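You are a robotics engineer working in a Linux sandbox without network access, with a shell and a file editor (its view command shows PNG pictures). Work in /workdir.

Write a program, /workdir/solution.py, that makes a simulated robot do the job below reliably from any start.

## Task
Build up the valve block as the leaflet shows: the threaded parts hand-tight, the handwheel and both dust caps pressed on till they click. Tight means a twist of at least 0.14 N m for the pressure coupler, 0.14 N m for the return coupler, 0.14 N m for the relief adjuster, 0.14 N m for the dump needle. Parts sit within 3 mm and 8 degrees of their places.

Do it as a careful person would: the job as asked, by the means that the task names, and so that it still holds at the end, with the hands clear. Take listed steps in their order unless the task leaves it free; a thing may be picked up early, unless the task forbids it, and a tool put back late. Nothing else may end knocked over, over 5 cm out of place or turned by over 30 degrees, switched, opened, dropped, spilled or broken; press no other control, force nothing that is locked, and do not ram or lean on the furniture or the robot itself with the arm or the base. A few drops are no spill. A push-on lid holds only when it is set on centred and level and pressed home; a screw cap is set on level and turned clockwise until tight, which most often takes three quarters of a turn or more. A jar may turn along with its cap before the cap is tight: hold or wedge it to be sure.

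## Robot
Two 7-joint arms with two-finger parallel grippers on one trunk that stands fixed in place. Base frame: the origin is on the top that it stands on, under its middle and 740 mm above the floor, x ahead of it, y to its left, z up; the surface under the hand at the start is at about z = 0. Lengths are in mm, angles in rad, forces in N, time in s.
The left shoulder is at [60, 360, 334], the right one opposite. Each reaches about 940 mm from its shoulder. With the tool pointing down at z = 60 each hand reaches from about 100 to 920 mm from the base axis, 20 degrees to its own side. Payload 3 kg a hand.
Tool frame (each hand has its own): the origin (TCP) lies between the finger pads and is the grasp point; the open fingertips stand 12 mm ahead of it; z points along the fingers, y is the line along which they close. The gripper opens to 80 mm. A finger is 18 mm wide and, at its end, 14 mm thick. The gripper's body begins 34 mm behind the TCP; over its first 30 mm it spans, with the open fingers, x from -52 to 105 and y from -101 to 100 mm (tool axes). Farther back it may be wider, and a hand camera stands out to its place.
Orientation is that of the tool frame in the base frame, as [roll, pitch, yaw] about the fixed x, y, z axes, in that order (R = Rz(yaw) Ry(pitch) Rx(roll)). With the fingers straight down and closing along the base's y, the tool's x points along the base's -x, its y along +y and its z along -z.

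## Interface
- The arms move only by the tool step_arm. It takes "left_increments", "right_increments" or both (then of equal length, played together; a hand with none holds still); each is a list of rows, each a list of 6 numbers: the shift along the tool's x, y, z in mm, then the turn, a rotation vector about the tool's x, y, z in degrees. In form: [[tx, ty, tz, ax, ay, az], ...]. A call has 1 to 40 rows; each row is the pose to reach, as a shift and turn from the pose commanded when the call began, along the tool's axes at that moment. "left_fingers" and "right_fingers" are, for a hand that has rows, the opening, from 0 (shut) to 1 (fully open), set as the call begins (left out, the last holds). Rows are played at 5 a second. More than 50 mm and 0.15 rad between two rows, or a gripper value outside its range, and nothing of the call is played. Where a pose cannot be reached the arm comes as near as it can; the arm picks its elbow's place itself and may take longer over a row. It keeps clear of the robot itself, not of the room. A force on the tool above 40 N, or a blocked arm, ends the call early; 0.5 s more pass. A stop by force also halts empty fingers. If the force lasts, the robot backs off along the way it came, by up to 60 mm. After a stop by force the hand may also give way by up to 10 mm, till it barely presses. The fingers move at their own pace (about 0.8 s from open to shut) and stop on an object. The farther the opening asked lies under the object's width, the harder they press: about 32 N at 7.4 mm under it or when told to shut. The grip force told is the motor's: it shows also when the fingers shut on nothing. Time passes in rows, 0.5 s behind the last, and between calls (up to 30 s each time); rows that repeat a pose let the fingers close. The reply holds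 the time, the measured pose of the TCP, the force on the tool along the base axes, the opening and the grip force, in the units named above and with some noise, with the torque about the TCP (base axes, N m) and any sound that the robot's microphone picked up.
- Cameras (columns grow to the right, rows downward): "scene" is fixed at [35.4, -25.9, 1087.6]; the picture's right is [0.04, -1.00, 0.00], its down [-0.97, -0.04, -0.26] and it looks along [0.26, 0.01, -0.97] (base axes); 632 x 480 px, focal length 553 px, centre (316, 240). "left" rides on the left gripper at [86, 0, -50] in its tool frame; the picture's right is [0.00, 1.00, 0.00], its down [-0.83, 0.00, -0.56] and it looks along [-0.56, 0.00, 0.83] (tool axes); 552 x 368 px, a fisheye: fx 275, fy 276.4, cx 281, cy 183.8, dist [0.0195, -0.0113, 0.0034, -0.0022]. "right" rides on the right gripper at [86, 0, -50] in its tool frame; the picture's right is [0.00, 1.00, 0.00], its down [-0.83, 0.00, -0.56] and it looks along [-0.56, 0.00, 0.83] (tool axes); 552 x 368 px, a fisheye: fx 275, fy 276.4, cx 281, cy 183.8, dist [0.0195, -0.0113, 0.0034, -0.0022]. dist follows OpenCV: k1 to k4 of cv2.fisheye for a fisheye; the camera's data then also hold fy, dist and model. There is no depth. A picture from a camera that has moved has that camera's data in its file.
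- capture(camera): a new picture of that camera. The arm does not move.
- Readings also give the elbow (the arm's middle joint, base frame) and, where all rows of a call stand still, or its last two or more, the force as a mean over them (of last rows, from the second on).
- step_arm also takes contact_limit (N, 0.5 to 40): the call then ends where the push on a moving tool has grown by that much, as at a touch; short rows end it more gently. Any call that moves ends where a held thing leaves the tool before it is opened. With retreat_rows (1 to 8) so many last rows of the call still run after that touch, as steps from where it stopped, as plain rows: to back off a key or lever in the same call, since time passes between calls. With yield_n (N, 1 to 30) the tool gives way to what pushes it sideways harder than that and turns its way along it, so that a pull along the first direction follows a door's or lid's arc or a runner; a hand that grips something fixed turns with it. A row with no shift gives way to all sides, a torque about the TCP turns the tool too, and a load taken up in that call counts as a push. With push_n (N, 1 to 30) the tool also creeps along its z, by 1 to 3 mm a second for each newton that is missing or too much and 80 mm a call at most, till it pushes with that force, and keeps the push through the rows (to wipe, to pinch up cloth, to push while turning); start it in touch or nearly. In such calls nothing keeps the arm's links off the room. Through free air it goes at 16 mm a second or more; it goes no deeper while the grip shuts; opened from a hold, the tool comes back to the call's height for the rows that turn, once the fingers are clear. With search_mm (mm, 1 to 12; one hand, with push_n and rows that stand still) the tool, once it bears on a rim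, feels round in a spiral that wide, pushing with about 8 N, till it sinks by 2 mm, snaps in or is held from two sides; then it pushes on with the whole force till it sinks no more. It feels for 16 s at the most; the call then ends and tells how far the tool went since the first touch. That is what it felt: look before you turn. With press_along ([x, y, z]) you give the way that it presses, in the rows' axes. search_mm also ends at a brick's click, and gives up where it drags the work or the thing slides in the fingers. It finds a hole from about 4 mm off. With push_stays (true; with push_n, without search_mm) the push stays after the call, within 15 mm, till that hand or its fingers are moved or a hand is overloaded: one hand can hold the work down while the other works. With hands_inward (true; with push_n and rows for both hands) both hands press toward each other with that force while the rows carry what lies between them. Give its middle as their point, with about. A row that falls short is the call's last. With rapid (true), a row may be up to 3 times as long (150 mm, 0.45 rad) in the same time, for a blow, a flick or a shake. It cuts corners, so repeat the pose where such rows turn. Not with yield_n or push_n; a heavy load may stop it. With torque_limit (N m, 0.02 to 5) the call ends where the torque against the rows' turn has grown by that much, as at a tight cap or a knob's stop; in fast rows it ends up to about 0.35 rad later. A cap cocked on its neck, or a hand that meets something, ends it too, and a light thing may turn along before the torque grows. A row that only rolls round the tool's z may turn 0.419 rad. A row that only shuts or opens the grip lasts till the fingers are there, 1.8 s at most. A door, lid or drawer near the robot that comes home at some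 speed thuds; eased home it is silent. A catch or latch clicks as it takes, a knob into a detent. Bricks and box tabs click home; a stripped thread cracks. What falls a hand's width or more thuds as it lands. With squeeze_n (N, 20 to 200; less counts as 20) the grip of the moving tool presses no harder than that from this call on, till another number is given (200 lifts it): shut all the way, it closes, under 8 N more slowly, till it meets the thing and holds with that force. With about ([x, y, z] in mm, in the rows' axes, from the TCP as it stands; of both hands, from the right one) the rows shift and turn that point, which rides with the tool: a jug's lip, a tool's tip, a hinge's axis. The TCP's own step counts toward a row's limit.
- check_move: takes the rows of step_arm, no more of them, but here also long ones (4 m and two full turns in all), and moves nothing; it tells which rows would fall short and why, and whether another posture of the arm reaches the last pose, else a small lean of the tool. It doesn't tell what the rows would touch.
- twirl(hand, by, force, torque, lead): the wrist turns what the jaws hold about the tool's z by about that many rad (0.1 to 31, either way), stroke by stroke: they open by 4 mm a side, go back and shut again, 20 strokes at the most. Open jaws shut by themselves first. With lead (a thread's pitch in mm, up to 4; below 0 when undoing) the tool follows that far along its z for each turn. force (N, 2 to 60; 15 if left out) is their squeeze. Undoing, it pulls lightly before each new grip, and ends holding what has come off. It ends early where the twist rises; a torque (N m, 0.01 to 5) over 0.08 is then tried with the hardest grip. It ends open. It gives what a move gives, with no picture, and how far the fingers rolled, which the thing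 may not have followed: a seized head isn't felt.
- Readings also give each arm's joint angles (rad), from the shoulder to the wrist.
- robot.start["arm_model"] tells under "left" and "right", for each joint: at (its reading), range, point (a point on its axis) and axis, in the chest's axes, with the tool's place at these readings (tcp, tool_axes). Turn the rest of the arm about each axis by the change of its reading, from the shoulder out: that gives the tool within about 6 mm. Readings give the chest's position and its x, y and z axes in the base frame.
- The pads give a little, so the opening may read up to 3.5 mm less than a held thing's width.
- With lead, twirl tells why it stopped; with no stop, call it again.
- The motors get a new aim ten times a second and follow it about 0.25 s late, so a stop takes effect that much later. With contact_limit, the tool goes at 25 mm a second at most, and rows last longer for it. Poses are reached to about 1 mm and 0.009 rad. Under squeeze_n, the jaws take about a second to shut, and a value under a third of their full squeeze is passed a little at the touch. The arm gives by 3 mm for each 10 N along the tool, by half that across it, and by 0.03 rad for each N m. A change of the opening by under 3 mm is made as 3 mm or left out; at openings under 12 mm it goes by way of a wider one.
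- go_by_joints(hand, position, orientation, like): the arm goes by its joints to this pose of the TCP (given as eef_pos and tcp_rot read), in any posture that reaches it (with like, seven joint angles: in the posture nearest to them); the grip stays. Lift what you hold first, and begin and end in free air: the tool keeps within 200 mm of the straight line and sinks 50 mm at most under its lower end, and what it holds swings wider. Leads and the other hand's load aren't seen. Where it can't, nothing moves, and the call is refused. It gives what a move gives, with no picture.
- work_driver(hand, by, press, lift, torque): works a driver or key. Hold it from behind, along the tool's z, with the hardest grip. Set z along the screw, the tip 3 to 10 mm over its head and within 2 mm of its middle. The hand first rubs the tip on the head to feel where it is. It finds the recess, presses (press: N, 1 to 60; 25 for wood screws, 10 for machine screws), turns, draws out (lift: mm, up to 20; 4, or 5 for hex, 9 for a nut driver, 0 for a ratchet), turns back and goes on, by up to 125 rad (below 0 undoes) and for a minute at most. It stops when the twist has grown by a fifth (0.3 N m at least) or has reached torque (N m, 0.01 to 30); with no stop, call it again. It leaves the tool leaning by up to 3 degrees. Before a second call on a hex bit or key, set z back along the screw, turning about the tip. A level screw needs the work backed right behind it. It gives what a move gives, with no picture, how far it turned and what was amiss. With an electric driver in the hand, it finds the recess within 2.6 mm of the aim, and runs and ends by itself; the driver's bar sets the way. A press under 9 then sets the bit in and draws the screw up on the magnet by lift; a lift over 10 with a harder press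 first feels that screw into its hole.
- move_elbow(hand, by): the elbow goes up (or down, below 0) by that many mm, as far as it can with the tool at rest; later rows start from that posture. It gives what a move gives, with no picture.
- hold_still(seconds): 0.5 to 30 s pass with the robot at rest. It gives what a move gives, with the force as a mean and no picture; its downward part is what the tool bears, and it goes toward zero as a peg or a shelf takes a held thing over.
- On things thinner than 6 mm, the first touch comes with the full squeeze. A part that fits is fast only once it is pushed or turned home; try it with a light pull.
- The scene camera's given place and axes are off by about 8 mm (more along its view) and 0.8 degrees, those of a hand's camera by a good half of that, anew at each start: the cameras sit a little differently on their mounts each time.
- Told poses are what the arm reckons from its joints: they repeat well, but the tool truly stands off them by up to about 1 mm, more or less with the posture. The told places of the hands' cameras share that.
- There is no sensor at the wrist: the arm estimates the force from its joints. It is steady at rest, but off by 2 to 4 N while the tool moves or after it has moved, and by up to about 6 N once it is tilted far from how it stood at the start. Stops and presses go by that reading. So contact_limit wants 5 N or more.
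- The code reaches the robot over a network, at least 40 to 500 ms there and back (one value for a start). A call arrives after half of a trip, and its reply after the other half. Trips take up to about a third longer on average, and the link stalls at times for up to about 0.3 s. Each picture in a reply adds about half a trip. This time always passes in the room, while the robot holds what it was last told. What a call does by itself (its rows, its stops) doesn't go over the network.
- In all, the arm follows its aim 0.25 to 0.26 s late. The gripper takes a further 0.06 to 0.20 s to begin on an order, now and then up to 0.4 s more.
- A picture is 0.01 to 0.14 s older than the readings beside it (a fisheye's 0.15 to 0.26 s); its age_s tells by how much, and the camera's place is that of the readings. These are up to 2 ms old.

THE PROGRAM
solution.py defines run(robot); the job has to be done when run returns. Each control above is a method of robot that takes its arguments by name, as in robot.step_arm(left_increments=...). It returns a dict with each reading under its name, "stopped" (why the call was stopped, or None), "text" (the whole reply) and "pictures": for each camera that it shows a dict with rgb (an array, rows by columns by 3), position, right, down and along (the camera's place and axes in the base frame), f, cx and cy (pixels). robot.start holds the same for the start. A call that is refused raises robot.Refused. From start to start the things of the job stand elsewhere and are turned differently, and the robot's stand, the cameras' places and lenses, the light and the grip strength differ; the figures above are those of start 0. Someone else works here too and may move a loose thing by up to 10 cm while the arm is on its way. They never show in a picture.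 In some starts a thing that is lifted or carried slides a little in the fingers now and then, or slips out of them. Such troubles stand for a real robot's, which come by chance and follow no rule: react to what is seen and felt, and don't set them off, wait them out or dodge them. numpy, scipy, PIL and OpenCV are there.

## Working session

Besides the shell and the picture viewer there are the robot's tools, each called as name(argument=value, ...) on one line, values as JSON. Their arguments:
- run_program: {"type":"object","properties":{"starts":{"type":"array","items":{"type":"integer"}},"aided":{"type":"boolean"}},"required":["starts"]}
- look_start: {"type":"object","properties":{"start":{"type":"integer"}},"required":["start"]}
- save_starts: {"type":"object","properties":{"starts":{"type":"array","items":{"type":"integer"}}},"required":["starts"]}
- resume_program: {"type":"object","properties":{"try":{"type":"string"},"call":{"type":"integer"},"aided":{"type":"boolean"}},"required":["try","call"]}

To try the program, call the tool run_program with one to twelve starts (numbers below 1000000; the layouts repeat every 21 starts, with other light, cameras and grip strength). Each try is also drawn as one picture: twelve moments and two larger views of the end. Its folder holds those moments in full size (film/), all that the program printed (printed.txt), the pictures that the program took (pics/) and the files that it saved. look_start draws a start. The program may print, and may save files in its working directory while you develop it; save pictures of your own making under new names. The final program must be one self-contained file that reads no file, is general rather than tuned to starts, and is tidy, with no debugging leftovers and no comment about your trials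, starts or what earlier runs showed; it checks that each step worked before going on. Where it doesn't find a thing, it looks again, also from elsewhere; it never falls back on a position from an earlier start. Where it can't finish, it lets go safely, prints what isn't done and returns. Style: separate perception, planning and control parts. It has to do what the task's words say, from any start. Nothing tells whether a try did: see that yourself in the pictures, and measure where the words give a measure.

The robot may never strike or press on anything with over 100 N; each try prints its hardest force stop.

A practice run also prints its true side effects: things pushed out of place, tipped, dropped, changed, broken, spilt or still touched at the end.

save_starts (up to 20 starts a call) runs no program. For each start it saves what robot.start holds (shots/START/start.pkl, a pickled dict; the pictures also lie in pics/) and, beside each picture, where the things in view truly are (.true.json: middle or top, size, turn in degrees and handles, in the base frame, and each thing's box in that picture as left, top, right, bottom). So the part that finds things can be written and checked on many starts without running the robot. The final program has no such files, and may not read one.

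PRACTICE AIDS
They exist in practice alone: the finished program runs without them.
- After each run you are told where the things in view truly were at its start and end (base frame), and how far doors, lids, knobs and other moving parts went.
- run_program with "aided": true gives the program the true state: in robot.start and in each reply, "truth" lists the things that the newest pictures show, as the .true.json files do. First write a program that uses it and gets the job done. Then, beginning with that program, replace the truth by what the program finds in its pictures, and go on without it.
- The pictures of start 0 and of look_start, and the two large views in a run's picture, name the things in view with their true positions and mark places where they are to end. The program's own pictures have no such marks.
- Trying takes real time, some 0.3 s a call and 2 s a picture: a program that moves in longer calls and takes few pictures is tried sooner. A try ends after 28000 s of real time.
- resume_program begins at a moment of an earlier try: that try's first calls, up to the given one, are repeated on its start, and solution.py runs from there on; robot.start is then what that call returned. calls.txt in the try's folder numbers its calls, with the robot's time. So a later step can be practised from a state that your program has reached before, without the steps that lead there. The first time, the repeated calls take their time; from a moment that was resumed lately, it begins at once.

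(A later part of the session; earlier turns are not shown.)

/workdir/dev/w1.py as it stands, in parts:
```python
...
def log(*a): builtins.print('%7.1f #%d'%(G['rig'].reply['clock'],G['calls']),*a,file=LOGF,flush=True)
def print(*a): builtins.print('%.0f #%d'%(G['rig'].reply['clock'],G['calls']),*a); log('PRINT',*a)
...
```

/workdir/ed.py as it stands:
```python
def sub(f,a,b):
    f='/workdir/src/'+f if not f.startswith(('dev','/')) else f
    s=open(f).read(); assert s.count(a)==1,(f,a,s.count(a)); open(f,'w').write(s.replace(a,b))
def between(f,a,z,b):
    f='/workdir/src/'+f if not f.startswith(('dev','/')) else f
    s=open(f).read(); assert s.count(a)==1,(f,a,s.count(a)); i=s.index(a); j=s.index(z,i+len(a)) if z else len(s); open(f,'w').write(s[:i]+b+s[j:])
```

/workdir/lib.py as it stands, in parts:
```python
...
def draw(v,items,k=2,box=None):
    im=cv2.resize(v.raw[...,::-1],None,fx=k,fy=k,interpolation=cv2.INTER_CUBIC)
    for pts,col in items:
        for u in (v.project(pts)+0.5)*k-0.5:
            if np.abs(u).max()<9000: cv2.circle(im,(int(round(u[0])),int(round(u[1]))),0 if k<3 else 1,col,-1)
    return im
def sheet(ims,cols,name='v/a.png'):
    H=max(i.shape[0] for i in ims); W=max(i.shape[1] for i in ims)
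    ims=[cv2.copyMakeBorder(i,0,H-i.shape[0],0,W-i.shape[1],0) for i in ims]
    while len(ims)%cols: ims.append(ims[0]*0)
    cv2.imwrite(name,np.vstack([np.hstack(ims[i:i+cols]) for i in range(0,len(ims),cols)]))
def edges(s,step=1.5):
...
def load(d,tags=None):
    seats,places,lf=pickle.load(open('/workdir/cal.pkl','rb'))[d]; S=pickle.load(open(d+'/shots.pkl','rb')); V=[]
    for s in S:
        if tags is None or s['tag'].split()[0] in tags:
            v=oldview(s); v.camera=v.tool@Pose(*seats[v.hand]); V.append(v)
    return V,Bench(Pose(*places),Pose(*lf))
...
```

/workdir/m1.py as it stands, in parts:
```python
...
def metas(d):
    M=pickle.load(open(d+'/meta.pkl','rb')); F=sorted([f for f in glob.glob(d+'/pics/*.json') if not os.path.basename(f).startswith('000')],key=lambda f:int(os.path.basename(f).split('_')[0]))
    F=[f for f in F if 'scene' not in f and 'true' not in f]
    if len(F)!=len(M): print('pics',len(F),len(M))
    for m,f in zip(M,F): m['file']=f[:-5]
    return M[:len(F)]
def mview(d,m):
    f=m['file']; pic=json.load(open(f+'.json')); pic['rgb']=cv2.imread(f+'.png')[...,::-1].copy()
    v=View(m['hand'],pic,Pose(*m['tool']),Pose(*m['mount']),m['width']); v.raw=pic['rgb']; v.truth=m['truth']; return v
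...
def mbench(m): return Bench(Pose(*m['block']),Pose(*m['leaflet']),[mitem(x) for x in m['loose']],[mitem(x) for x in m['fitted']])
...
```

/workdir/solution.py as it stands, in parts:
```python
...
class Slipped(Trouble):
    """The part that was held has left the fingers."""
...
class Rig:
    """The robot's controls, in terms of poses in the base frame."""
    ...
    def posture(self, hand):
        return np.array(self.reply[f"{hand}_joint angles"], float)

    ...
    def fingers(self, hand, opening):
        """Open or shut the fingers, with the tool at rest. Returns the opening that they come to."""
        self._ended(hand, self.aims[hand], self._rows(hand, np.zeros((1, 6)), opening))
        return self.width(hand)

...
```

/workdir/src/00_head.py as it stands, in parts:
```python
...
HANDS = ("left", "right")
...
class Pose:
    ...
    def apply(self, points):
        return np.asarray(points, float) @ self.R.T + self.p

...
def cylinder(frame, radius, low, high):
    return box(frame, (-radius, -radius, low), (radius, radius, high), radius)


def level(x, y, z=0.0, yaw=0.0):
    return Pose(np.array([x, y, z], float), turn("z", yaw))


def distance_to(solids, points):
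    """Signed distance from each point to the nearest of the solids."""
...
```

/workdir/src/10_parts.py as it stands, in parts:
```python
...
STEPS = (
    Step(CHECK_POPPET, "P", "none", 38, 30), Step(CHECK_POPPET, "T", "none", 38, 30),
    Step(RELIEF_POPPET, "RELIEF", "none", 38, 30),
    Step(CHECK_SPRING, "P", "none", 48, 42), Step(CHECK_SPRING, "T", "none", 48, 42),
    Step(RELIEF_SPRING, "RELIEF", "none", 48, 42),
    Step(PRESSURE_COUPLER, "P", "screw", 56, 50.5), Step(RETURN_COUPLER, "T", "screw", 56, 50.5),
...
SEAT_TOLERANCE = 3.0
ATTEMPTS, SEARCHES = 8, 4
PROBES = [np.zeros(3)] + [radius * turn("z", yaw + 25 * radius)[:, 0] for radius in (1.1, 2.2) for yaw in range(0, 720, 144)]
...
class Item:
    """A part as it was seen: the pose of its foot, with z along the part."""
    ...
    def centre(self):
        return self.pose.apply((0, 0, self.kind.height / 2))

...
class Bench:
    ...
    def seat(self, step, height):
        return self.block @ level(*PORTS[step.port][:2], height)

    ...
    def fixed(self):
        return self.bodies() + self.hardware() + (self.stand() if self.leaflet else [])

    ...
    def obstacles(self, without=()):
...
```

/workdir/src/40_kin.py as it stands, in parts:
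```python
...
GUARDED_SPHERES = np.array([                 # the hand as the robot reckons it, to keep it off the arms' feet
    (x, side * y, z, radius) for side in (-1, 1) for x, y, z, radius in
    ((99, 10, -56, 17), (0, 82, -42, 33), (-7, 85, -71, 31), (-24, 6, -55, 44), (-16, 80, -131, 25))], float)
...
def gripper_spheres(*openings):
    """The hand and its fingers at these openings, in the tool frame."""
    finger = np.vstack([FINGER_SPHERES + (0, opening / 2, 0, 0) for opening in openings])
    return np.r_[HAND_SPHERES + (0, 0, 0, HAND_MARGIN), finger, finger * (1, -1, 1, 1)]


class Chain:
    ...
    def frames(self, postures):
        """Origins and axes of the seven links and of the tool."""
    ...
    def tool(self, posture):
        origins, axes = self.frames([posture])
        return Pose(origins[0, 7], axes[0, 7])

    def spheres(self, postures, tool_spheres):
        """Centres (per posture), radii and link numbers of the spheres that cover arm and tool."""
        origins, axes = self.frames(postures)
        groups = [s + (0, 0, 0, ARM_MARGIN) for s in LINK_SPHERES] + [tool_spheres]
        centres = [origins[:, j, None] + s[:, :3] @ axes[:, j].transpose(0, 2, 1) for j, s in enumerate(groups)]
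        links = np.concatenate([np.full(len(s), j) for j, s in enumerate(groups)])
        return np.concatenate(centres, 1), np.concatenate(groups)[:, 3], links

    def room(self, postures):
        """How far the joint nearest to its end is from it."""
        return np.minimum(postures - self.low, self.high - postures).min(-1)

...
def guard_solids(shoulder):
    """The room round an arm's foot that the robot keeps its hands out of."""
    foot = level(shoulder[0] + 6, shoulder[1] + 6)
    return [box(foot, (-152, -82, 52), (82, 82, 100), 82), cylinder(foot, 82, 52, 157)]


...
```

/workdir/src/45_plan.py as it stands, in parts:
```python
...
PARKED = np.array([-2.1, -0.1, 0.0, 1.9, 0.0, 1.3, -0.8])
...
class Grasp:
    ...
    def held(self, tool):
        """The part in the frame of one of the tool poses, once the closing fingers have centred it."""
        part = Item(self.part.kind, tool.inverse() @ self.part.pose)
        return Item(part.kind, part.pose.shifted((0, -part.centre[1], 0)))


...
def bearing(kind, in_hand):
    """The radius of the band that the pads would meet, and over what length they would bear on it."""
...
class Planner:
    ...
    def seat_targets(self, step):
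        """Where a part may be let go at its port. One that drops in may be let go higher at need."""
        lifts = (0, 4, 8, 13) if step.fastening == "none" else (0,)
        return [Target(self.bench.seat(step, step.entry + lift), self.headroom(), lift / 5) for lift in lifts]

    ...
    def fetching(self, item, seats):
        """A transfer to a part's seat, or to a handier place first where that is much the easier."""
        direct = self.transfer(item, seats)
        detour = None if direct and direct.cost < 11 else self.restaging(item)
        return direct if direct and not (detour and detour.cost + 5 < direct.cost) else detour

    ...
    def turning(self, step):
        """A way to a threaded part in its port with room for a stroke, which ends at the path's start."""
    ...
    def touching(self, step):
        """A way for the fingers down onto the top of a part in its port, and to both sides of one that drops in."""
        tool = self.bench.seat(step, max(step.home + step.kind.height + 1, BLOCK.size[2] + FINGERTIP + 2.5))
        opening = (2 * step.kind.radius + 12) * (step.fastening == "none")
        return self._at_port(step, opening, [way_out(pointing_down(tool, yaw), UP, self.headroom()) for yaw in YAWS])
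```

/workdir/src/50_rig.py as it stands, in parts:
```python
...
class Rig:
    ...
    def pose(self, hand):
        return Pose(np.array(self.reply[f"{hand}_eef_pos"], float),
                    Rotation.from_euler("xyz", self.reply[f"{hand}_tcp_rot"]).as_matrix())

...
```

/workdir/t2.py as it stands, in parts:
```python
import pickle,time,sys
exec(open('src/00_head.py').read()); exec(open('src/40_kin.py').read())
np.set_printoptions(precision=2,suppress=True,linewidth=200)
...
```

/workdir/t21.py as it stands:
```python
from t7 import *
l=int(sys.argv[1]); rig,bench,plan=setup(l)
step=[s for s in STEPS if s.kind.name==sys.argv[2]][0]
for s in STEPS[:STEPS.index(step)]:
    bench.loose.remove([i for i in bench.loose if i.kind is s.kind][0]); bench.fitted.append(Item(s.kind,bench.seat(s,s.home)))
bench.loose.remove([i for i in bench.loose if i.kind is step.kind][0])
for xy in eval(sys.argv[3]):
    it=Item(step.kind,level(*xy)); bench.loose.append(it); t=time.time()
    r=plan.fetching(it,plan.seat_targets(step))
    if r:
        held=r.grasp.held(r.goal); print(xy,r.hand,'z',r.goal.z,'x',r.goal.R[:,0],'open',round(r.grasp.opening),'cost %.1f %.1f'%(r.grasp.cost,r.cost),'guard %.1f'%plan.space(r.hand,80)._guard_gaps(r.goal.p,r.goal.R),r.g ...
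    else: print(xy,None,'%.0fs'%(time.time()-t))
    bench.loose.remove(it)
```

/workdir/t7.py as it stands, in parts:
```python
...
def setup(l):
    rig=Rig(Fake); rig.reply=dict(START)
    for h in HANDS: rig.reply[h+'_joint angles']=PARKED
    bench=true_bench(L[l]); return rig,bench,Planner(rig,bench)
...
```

resume_program(try="025_start57", call=905, aided=true)

```text
start 57: the program ran to its end; ended at 2129 s after 151 calls; force stops 0; side effects: none; picture: runs/027_start57/film.png
truly, at the start (base frame, mm): check poppet middle [383.0, 13.0, 21.0], turned 19.0 degrees; check spring middle [403.0, -60.0, 16.0], turned -22.0 degrees; check poppet middle [405.0, -170.0, 21.0], turned -167.0 degrees; check spring middle [319.0, -66.0, 26.0], turned -99.0 degrees; relief poppet middle [414.0, -21.0, 21.0], turned 172.0 degrees; relief spring middle [426.0, 108.0, 16.0], turned -106.0 degrees; pressure coupler middle [256.0, -545.0, 33.0], turned 91.0 degrees; return coupler middle [150.0, -190.0, 13.0], turned -71.0 degrees; relief adjuster middle [408.0, -290.0, 19.0], turned 52.0 degrees; dump needle middle [202.0, -608.0, 28.0], turned 111.0 degrees; pressure dust cap middle [174.0, -281.0, 9.0], turned -47.0 degrees; return dust cap middle [396.0, -376.0, 12.0], turned -167.0 degrees; dump handwheel middle [381.0, 198.0, 9.0], turned -65.0 degrees; leaflet middle [586.0, -145.0, 133.0], turned -102.0 degrees; coupler board middle [290.0, -415.0, 12.0], turned -90.0 degrees; poppet board middle [290.0, 55.0, 10.0], turned -90.0 degrees
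truly, at the end (base frame, mm): check spring middle [351.0, -50.0, 7.0], turned 87.0 degrees; relief poppet middle [380.0, -6.0, 7.0], turned -79.0 degrees; relief spring middle [426.0, 107.0, 16.0], turned -105.0 degrees; pressure coupler middle [318.0, -144.0, 83.0], turned 166.0 degrees; return coupler middle [318.0, -216.0, 78.0], turned 165.0 degrees; relief adjuster middle [262.0, -144.0, 69.0], turned 53.0 degrees; dump needle middle [262.0, -216.0, 70.0], turned -160.0 degrees; pressure dust cap middle [318.0, -144.0, 117.0], turned -31.0 degrees; return dust cap middle [396.0, -376.0, 12.0], turned -167.0 degrees; dump handwheel middle [262.0, -216.0, 95.0], turned -110.0 degrees
2019 #93 pressure dust cap at P: the hand did not get all the way down to the pressure dust cap
2129 #143 Not done: return dust cap at T.
2129 #143 cpu 89 mem 202
```

```bash
cd /workdir && d=$(ls -d runs/027*); grep -A60 "=====" $d/log.txt | head -40 | sed 's/the robot refused: it found no way there; nothing moved//' | cut -c1-250
```

```text
 1933.7 #65 ===== pressure dust cap at P
 1956.6 #76 inspect pressure dust cap c[ 174.4 -280.2    9. ] tilt0.0 m0.86 s1761 ERR[0.4 0.8 0. ] ttilt0
 1956.6 #76 plan ('left', 'pitch 25>25', 'w30.4 o51.0 cost 2.8 0.8 tot 15.9', 'to', [318.0, -144.0, 131.0]) cpu 16
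 1956.6 #76 plan ('left', 'pitch 15>15', 'w30.4 o51.0 cost 5.8 2.0 tot 15.4', 'to', [459.0, 180.0, 18.0]) cpu 26
 1982.4 #79   !! go_by_joints left  [ 260.3 -255.3  188.2] [0.87, 0.39, 0.41, 2.2, 0.27, 0.05, -0.8] [1.12, 0.56, 0.3, 2.08, 0.38, 0.13, -0.87]
 1982.4 #80 CHECK SHORT left [ 174.4 -280.2  107. ] [-0.1 -0.4 -0.9] left hand would fall short: row 15 (row 15: the arm would meet the robot's body; short by 9.0 mm and 0.017 rad; no clear posture reaches the last pose from here; it does with the to
 1983.8 #81   !! go_by_joints left  [ 202.6 -288.4  178.7] [1.01, 0.45, 0.38, 2.14, 0.28, 0.04, -0.87] [1.12, 0.56, 0.3, 2.08, 0.38, 0.13, -0.87]
 1983.8 #82 CHECK SHORT left [ 174.4 -280.2  107. ] [-0.1 -0.4 -0.9] left hand would fall short: row 6, 7, 8 (row 6: the arm would meet the robot's body; short by 10.0 mm and 0.017 rad; no clear posture reaches the last pose from here; it does with t
 1983.8 #82   !! go_by_joints left  [ 202.6 -288.4  178.7] [1.01, 0.45, 0.38, 2.14, 0.28, 0.04, -0.87] [1.12, 0.56, 0.3, 2.08, 0.38, 0.13, -0.87]
 1983.8 #83 CHECK SHORT left [ 174.4 -280.2  107. ] [-0.1 -0.4 -0.9] left hand would fall short: row 6, 7, 8 (row 6: the arm would meet the robot's body; short by 10.0 mm and 0.017 rad; no clear posture reaches the last pose from here; it does with t
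 1983.8 #83 BLOCKED left the hand would fall short of its work [1.01, 0.45, 0.38, 2.14, 0.28, 0.04, -0.87] [1.12, 0.56, 0.3, 2.08, 0.38, 0.13, -0.87]
 1983.8 #83 plan ('left', 'pitch 18>18', 'w30.4 o51.0 cost 5.5 0.7 tot 18.0', 'to', [320.0, -136.0, 128.0]) cpu 37
 1983.8 #83 plan ('left', 'pitch 29>29', 'w30.4 o51.0 cost 6.8 1.9 tot 19.5', 'to', [449.0, 177.0, 26.0]) cpu 50
 2011.5 #87     step_arm left [ 177.2 -272.1   47.4] yaw75 w 51.0 F [0.4, -1.9, 2.3] M [0.28, 0.2, 0.53]   
 2012.7 #89 confirm pressure dust cap c[ 174.1 -281.1    9. ] tilt0.0 m0.86 s2781 ERR[-0.1  0.1  0. ] ttilt0
 2013.9 #90     step_arm left [ 176.6 -272.6   41.7] yaw75 w 51.0 F [1.3, -1.5, 3.0] M [0.37, 0.12, 0.52]   
 2014.7 #91     step_arm left [ 176.5 -272.7   35.3] yaw75 w 51.0 F [0.2, -1.1, 2.7] M [0.26, 0.25, 0.43]   
 2016.2 #92     step_arm left [ 176.4 -273.5   23.8] yaw75 w 51.0 F [0.5, -1.3, 1.9] M [0.3, 0.05, 0.36]  stopped in row 4 (left hand): contact 
 2016.2 #92 LOWERED short 7.6 miss [-2.9  0.3 -7. ]
 2018.7 #93     step_arm left [ 176.6 -271.7  104.5] yaw75 w 51.0 F [1.1, -0.7, 1.7] M [0.43, 0.25, 0.41]   
 2018.7 #93 PRINT pressure dust cap at P: the hand did not get all the way down to the pressure dust cap
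 2018.7 #93 ===== pressure dust cap at P
 2021.8 #95     step_arm left [ 132.4 -186.   137.4] yaw43 w 80.0 F [0.5, -1.4, 0.8] M [0.32, 0.07, 0.31]   
 2022.9 #97   !! go_by_joints left  [ 132.4 -186.   137.4] [0.47, 0.47, 0.91, 2.29, -0.39, 0.48, -0.76] [1.09, 0.91, 0.24, 1.22, -0.0, 1.11, -2.02]
 2026.1 #99   !! go_by_joints left  [ 228.  -303.   146.2] [0.82, 0.72, 0.54, 1.64, -0.15, 0.89, -1.54] [1.09, 0.91, 0.24, 1.22, -0.0, 1.11, -2.02]
 2032.6 #101     step_arm left [ 262.7 -350.1  125.8] yaw-7 w 80.0 F [2.2, 0.5, 0.0] M [-0.01, 0.27, 0.57]   
 2033.7 #103 inspect pressure dust cap c[ 174.  -280.2    9. ] tilt0.0 m0.85 s1836 ERR[0.  0.8 0. ] ttilt0
 2033.7 #103 plan ('left', 'pitch 25>25', 'w30.4 o51.0 cost 4.9 0.8 tot 12.7', 'to', [318.0, -144.0, 135.0]) cpu 58
 2033.7 #103 plan ('left', 'pitch 17>17', 'w30.4 o51.0 cost 6.6 1.9 tot 19.9', 'to', [456.0, 181.0, 22.0]) cpu 69
 2056.5 #105   !! go_by_joints left  [ 175.7 -246.9  136.3] [1.56, 0.42, -0.14, 2.15, 0.74, 0.3, -1.01] [1.49, 0.54, -0.05, 2.03, 0.86, 0.25, -1.18]
 2056.5 #106 CHECK SHORT left [ 174.  -280.2  111. ] [-0.1 -0.4 -0.9] left hand would fall short: row 10, 11 (row 10: the arm would meet the robot's body; short by 5.0 mm and 0.017 rad; no clear posture reaches the last pose from here; it does with t
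 2056.5 #106   !! go_by_joints left  [ 175.7 -246.9  136.3] [1.56, 0.42, -0.14, 2.15, 0.74, 0.3, -1.01] [1.49, 0.54, -0.05, 2.03, 0.86, 0.25, -1.18]
 2056.5 #107 CHECK SHORT left [ 174.  -280.2  111. ] [-0.1 -0.4 -0.9] left hand would fall short: row 10, 11 (row 10: the arm would meet the robot's body; short by 5.0 mm and 0.017 rad; no clear posture reaches the last pose from here; it does with t
 2056.5 #107   !! go_by_joints left  [ 175.7 -246.9  136.3] [1.56, 0.42, -0.14, 2.15, 0.74, 0.3, -1.01] [1.49, 0.54, -0.05, 2.03, 0.86, 0.25, -1.18]
 2056.5 #108 CHECK SHORT left [ 174.  -280.2  111. ] [-0.1 -0.4 -0.9] left hand would fall short: row 10, 11 (row 10: the arm would meet the robot's body; short by 5.0 mm and 0.017 rad; no clear posture reaches the last pose from here; it does with t
 2056.5 #108 BLOCKED left the hand would fall short of its work [1.56, 0.42, -0.14, 2.15, 0.74, 0.3, -1.01] [1.49, 0.54, -0.05, 2.03, 0.86, 0.25, -1.18]
 2056.5 #108 plan ('left', 'pitch 21>21', 'w30.4 o51.0 cost 6.1 0.7 tot 14.8', 'to', [318.0, -141.0, 134.0]) cpu 77
 2056.5 #108 plan ('left', 'pitch 28>28', 'w30.4 o51.0 cost 6.4 1.9 tot 19.0', 'to', [449.0, 177.0, 26.0]) cpu 88
 2082.2 #112     step_arm left [ 177.3 -267.8   46.5] yaw76 w 51.0 F [1.3, -0.7, 2.0] M [0.23, 0.3, 0.46]   
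 2083.3 #114 confirm pressure dust cap c[ 174.3 -280.5    9. ] tilt0.0 m0.86 s2835 ERR[ 0.5  0.2 -0.2] ttilt0
```

```bash
cd /workdir && sed -n 112,269p src/10_parts.py | grep -n "Fixture(\|def \|box(\|cylinder(" | head -50; cat > c3.py <<'E'
from b1 import *
d='runs/027_start57'; M=metas(d); m=[m for m in M if m['tag'].endswith('confirm')][0]; v=mview(d,m); B=mbench(m)
T=Pose(np.array([176.4,-273.5,23.8]),v.tool.R); S=gripper_spheres(51); C=T.apply(S[:,:3]); print(T.R)
for n,s in enumerate(RIG.mast+RIG.feet+B.obstacles(B.loose)):
    g=distance_to([s],C)-S[:,3]
    if g.min()<15: print(n,s.pose.p,s.half,g.min(),S[g.argmin()],C[g.argmin()])
sheet([draw(v,[(edges(s),(0,0,255)) for s in B.fixed()],2)],1)
E
OMP_NUM_THREADS=1 python c3.py
```

```text
6:BLOCK = Fixture("valve block", (57.5, 72.5, 60), 6, 0, tuple(PORTS.values()))
7:POPPET_BOARD = Fixture("poppet board", (55, 85, 20), 10, 235,
9:COUPLER_BOARD = Fixture("coupler board", (62, 75, 24), 10, -235,
26:    def centre(self):
30:    def top(self):
34:    def bottom(self):
38:    def tilt(self):
42:    def stands(self):
46:    def reversed(self):
49:    def solids(self):
50:        return [cylinder(self.pose, radius, bottom, top) for bottom, top, radius in self.kind.sections()]
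52:    def hull(self):
53:        return cylinder(self.pose, self.kind.radius, 0, self.kind.height)
56:def lacking(items):
69:    def unfitted(self):
72:    def missing(self):
75:    def place(self, fixture):
78:    def seat(self, step, height):
81:    def stack(self, step):
85:    def mouth(self, step):
89:    def bodies(self):
91:        solids = [box(self.place(f), (-f.size[0], -f.size[1], 0), f.size, f.corner) for f in FIXTURES]
92:        return solids + [box(self.block, (-72.5, -112.5, 0), (72.5, 112.5, 10))]
94:    def hardware(self):
97:        return ([box(block, (-12.5, -95, 10), (12.5, 95, 27))]
98:                + [cylinder(block @ level(0, y), 6, 10, 33) for y in (-83.5, 83.5)]
99:                + [cylinder(block @ level(x, y), 7, 10, 16) for x, y in grid((-63.5, 63.5), (-103.5, 103.5))])
101:    def stand(self, margin=0.0):
104:        return [box(face, (-margin, -side, -20), (60, side, LEAFLET_HEIGHT + margin)),
105:                box(self.leaflet, (60, -side, 0), (195 + margin, side, 120))]
107:    def furniture(self):
109:        return [box(self.block, (410, -900, 0), (900, -190, 720)), box(self.block, (-400, -2000, 0), (500, -950, 320))]
111:    def mat(self):
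112:        return box(self.block, (-370, -670, -200), (440, 655, 200))
114:    def holes(self):
115:        return [cylinder(self.place(f) @ level(x, y), radius + 2, f.size[2] - 1, f.size[2] + 1)
118:    def prints(self):
120:        return self.stand(8) + [box(self.block, (-60, -75, 12), (60, 75, 59))]
122:    def fixed(self):
125:    def parts(self):
128:    def obstacles(self, without=()):
130:            return [box(level(0, 0), (-500, -1500, 0), (1500, 1500, LEAFLET_HEIGHT)),
131:                    box(level(0, 0), (650, -1500, 0), (1500, 100, 720))]
137:    def has_room_for(self, item):
143:    def props(self, item):
149:    def floor_under(self, item):
155:    def floor(self, points):
pics 25 24
[[ 0.24  0.97 -0.08]
 [ 0.92 -0.26 -0.3 ]
 [-0.31  0.   -0.95]]
17 [ 289.88 -179.84   30.  ] (np.float64(57.5), np.float64(72.5), np.float64(30.0)) -1.303309830776513 [ 93.   7. -62.  23.] [ 210.67 -171.29   54.15]
20 [ 289.88 -179.84    5.  ] (np.float64(72.5), np.float64(112.5), np.float64(5.0)) 3.7213008180102465 [ 5.  35.5  8.   4. ] [ 211.31 -280.36   14.66]
24 [ 226.47 -283.4    13.  ] (np.float64(7.0), np.float64(7.0), np.float64(3.0)) 4.45757041445327 [ 5.  35.5  8.   4. ] [ 211.31 -280.36   14.66]
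49 [ 261.91 -215.87   94.5 ] (np.float64(20.0), np.float64(20.0), np.float64(8.5)) 3.809302875775675 [  0.  78. -88.  28.] [ 258.7  -267.25  107.55]
```

View /workdir/v/a.png

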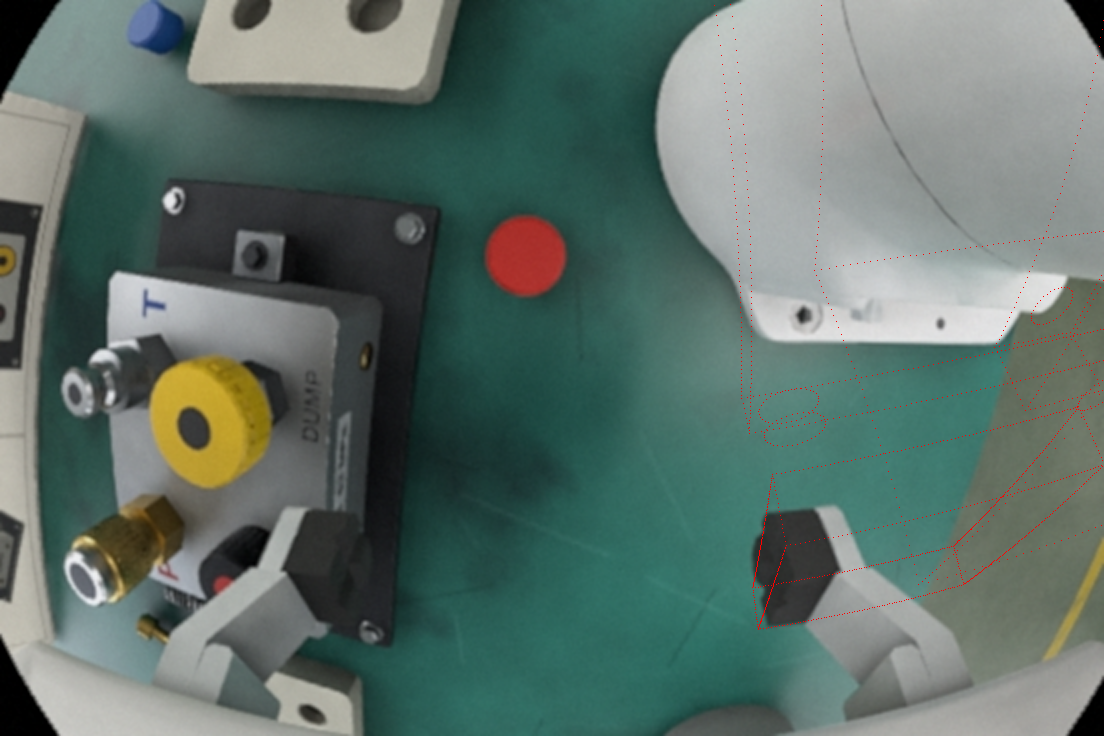

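```bash
cd /workdir && cat > c4.py <<'E'
from t7 import *
import re
rig,bench,plan=setup(0)
R=set();A=set()
for f in sorted(glob.glob('runs/02[0-7]*/log.txt')):
    for l in open(f):
        if '!! go_by_joints' in l and 'no way' in l:
            h=l.split()[4]; a,b=[tuple(eval(x)) for x in re.findall(r'\[[^\]]*,[^\]]*\]',l)]
            R.add((h,b)); A.add((h,a))
R=[x for x in R if x[0]=='left']; A=[x for x in A if x[0]=='left']
ch=rig.chains['left']; oc=rig.chains['right']
# accepted: all views too
for d in sorted(glob.glob('runs/02[0-5]*/')): pass
def feat(q):
    q=np.array(q); c,r,k=ch.spheres([q],GUARDED_SPHERES); c=c[0]
    o,ax=oc.frames([PARKED]); oc_,orr,ok=oc.spheres([PARKED],gripper_spheres(80))
    col=np.linalg.norm(c[:,:2]-oc.shoulder[:2]-6,axis=1)-r-82
    mast=distance_to(rig.mast,c)-r
    D=np.linalg.norm(c[:,None]-oc_[0],axis=-1)-r[:,None]-orr
    return [col[k==7].min(),col[(k==6)].min(),col[(k==5)].min(),col[(k==4)].min(),mast[k==7].min(),mast[(k>=4)&(k<7)].min(),mast[k==3].min(),mast[k==2].min(),D[k==7].min(),D[(k>=4)&(k<7)].min(),q[3],q[4],q[5]]
FR=np.array([feat(q) for h,q in R]); FA=np.array([feat(q) for h,q in A]); print(len(FR),len(FA))
names='colhand col6 col5 col4 masthand mastwrist mast3 mast2 Dhand Dwrist q4 q5 q6'.split()
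left=np.ones(len(FR),bool)
for i,n in enumerate(names): print(n,'acc min',np.sort(FA[:,i])[:4].round(1),'refused below that',(FR[:,i]<FA[:,i].min()).sum(),' acc max %.1f'%FA[:,i].max(),(FR[:,i]>FA[:,i].max()).sum())
E
OMP_NUM_THREADS=1 python c4.py
```

```text
130 158
colhand acc min [5.3 7.3 8.8 9.7] refused below that 14  acc max 1021.2 0
col6 acc min [31.3 47.8 50.2 51.9] refused below that 0  acc max 1069.8 0
col5 acc min [38.7 51.9 61.1 62.2] refused below that 0  acc max 981.1 0
col4 acc min [111.8 111.9 121.  122.3] refused below that 17  acc max 764.4 1
masthand acc min [20.7 22.5 22.8 22.9] refused below that 26  acc max 755.1 0
mastwrist acc min [36.7 49.6 50.1 56.5] refused below that 21  acc max 532.7 1
mast3 acc min [35.2 70.  78.9 81.3] refused below that 3  acc max 371.3 2
mast2 acc min [108.8 146.1 146.8 147.5] refused below that 3  acc max 334.3 1
Dhand acc min [29.1 29.2 30.1 30.5] refused below that 13  acc max 1002.3 0
Dwrist acc min [39.2 43.9 44.6 45.2] refused below that 3  acc max 784.0 0
q4 acc min [0.6 0.6 0.7 0.7] refused below that 6  acc max 2.9 0
q5 acc min [-0.9 -0.9 -0.8 -0.8] refused below that 1  acc max 1.0 2
q6 acc min [-0.  0.  0.  0.] refused below that 0  acc max 2.0 1
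```

```bash
cd /workdir && cat > c5.py <<'E'
from t7 import *
rig,bench,plan=setup(0); out={}
for f in sorted(glob.glob('runs/02[0-7]*/meta.pkl')):
    for m in pickle.load(open(f,'rb')):
        T=Pose(*m['tool']); C=T.apply(GUARDED_SPHERES[:,:3]); r=GUARDED_SPHERES[:,3]
        for h in HANDS:
            s=rig.chains[h].shoulder; g=distance_to([cylinder(level(s[0]+6,s[1]+6),82,157,400)],C)-r
            out.setdefault((m['hand'],h),[]).append((g.min(),C[g.argmin()][2]))
        g=distance_to(rig.mast[-1:],C)-r; out.setdefault((m['hand'],'pole'),[]).append((g.min(),C[g.argmin()][2]))
        g=distance_to(rig.mast[-2:-1],C)-r; out.setdefault((m['hand'],'bracket'),[]).append((g.min(),C[g.argmin()][2]))
for k,v in out.items(): print(k,np.array(sorted(v)[:7]).round().astype(int).tolist())
import re
R=set()
for f in sorted(glob.glob('runs/02[0-7]*/log.txt')):
    for l in open(f):
        if '!! go_by_joints left' in l and 'no way' in l: R.add(tuple(eval(re.findall(r'\[[^\]]*,[^\]]*\]',l)[1])))
o=[]
for q in R:
    c,r,k=rig.chains['left'].spheres([q],GUARDED_SPHERES); c=c[0]
    o.append([(distance_to([s],c)-r)[kk].min() for s in rig.mast[-2:] for kk in (k==7,(k>=4)&(k<7))])
o=np.array(o); print(np.sort(o,0)[:40:3].round().T)
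E
OMP_NUM_THREADS=1 python c5.py
```

```text
('left', 'left') [[51, 169], [52, 235], [68, 273], [69, 175], [75, 151], [77, 189], [78, 191]]
('left', 'right') [[-2, 240], [-2, 226], [-1, 196], [0, 201], [3, 157], [4, 201], [4, 157]]
('left', 'pole') [[10, 197], [12, 232], [13, 189], [13, 137], [14, 141], [17, 208], [18, 234]]
('left', 'bracket') [[-15, 121], [-13, 115], [-12, 130], [-7, 139], [-6, 115], [-4, 141], [-3, 140]]
('right', 'left') [[15, 162], [15, 237], [17, 191], [18, 173], [19, 157], [24, 196], [25, 136]]
('right', 'right') [[18, 177], [22, 369], [25, 371], [25, 155], [26, 155], [30, 153], [31, 153]]
('right', 'pole') [[-7, 191], [-1, 194], [5, 167], [14, 261], [17, 238], [18, 238], [18, 240]]
('right', 'bracket') [[-9, 115], [-7, 116], [-4, 139], [-4, 139], [-3, 118], [-2, 144], [0, 141]]
[[ -2.   9.  11.  14.  17.  19.  24.  29.  32.  34.  36.  42.  47.  52.]
 [ 71.  83.  87.  93.  95.  99.  99. 103. 104. 107. 110. 117. 120. 121.]
 [  5.  12.  14.  15.  18.  21.  22.  25.  27.  28.  30.  32.  34.  38.]
 [ 12.  15.  18.  29.  31.  33.  36.  38.  39.  43.  44.  47.  48.  51.]]
```

```bash
cd /workdir && python - <<'E'
from ed import sub, between
sub('40_kin.py','cylinder(foot, 82, 52, 157)]','cylinder(foot, 82, 52, 380)]')
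sub('40_kin.py','''"""The room round an arm's foot that the robot keeps its hands out of."""''','''"""The room round an arm's foot and column that the robot keeps its hands out of."""''')
sub('10_parts.py','ATTEMPTS, SEARCHES = 8, 4','ATTEMPTS, SEARCHES = 12, 4')
E
OMP_NUM_THREADS=1 python t21.py 15 "pressure dust cap" "[(174,-281),(174,-281),(174,-281)]" & OMP_NUM_THREADS=1 python t21.py 16 "pressure dust cap" "[(184,-352),(184,-352),(153,-287)]"; wait
```

```text
(184, -352) left z [-0.26 -0.17 -0.95] x [ 0.8   0.52 -0.31] open 80 cost 11.1 21.2 guard 1.2 [ 200.93 -367.59   17.15] len 11 21s
(184, -352) left z [-0.3  -0.2  -0.93] x [ 0.77  0.52 -0.36] open 80 cost 13.1 24.0 guard 1.9 [ 199.19 -368.65   21.75] len 7 20s
(153, -287) left z [-0.38 -0.3  -0.87] x [ 0.69  0.54 -0.48] open 51 cost 10.2 19.6 guard 0.1 [ 161.27 -280.54   20.18] len 5 22s
(174, -281) left z [-0.13 -0.46 -0.88] x [ 0.24  0.84 -0.48] open 51 cost 6.8 19.8 guard 2.0 [ 173.16 -283.95   24.69] len 5 21s
(174, -281) left z [-0.09 -0.35 -0.93] x [ 0.23  0.9  -0.36] open 51 cost 6.1 15.0 guard 1.2 [ 174.81 -277.84   21.73] len 7 20s
(174, -281) left z [-0.08 -0.29 -0.95] x [ 0.24  0.92 -0.3 ] open 51 cost 6.3 18.1 guard 0.2 [ 175.45 -275.47   21.17] len 7 22s
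```

```bash
cd /workdir && cat > c6.py <<'E'
from t7 import *
for l in map(int,sys.argv[1:]):
    rig,bench,plan=setup(l); out=[]
    for step in STEPS:
        item=[i for i in bench.loose if i.kind is step.kind][0]; t=time.time()
        seats=plan.seat_targets(step); r=plan.fetching(item,seats)
        if not r or r.cost>10.5: out.append(f"{step.kind.name} {item.centre[:2].round()} t{item.tilt:.0f} "+(f"{r.hand[0]} {'direct' if r.targets is seats else 'detour'} {r.grasp.cost:.1f}/{r.cost:.1f} o{r.grasp.opening:.0f} len{bearing(item.kind,r.grasp.held(r.goal).pose)[1]}" if r else 'NONE')+' %.0fs'%(time.time()-t))
        bench.loose.remove(item); bench.fitted.append(Item(step.kind,bench.seat(step,step.home)))
        if step.fastening=='screw':
            u=plan.turning(step)
            if not u: out.append('NOTURN '+str(step))
            elif rig.chains[u.hand].room(u.posture)<0.2: out.append(f'turn {step.port} {u.hand} room {rig.chains[u.hand].room(u.posture):.2f}')
        if plan.touching(step) is None: out.append('NOTOUCH '+str(step))
    print(l,out,flush=True)
E
export OMP_NUM_THREADS=1; python c6.py 0 1 2 3 4 5 6 7 8 9 10 > o1.txt & python c6.py 11 12 13 14 15 16 17 18 19 20 > o2.txt; wait; cat o1.txt o2.txt
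```

```text
0 []
1 []
2 []
3 []
4 []
5 []
6 []
7 []
8 []
9 []
10 ['relief poppet [ 459. -130.] t98 r detour 1.2/10.8 o26 len9 4s', 'turn DUMP left room 0.19']
11 []
12 []
13 []
14 []
15 ['turn DUMP left room 0.18', 'pressure dust cap [ 174. -280.] t0 l detour 4.9/14.7 o51 len7 20s']
16 ['pressure dust cap [ 184. -352.] t0 l direct 10.0/21.4 o80 len13 20s']
17 []
18 []
19 []
20 []
```

```bash
cd /workdir && cat > dev/drop.py <<'E'

LIMIT=12000; DR=np.random.default_rng(int(time.time())); DROPPED={}
_bj=Rig._by_joints
def by_joints(s,h,q):
    ld=G['job'].fitter.load
    if ld and G['step'] not in DROPPED:
        DROPPED[G['step']]=DR.random()<0.6
    if ld and DROPPED[G['step']] and (DR.random()<0.5 or np.abs(q-G['goal']).max()<1e-6):
        DROPPED[G['step']]=False; f=np.clip(DR.uniform(-0.2,1.15),0,1)
        if f>0.02: _bj(s,h,s.posture(h)+f*(q-s.posture(h)))
        s.fingers(h,80); log('FORCED DROP',ld.part.kind.name,s.pose(h).p); raise Slipped('forced drop')
    return _bj(s,h,q)
Rig._by_joints=by_joints
_tv=Rig.travel
def tv(s,h,sp,q): G['goal']=q; _tv(s,h,sp,q)
Rig.travel=tv
E
cat src/*.py dev/w1.py dev/drop.py > solution.py
```

```text
(no output)
```

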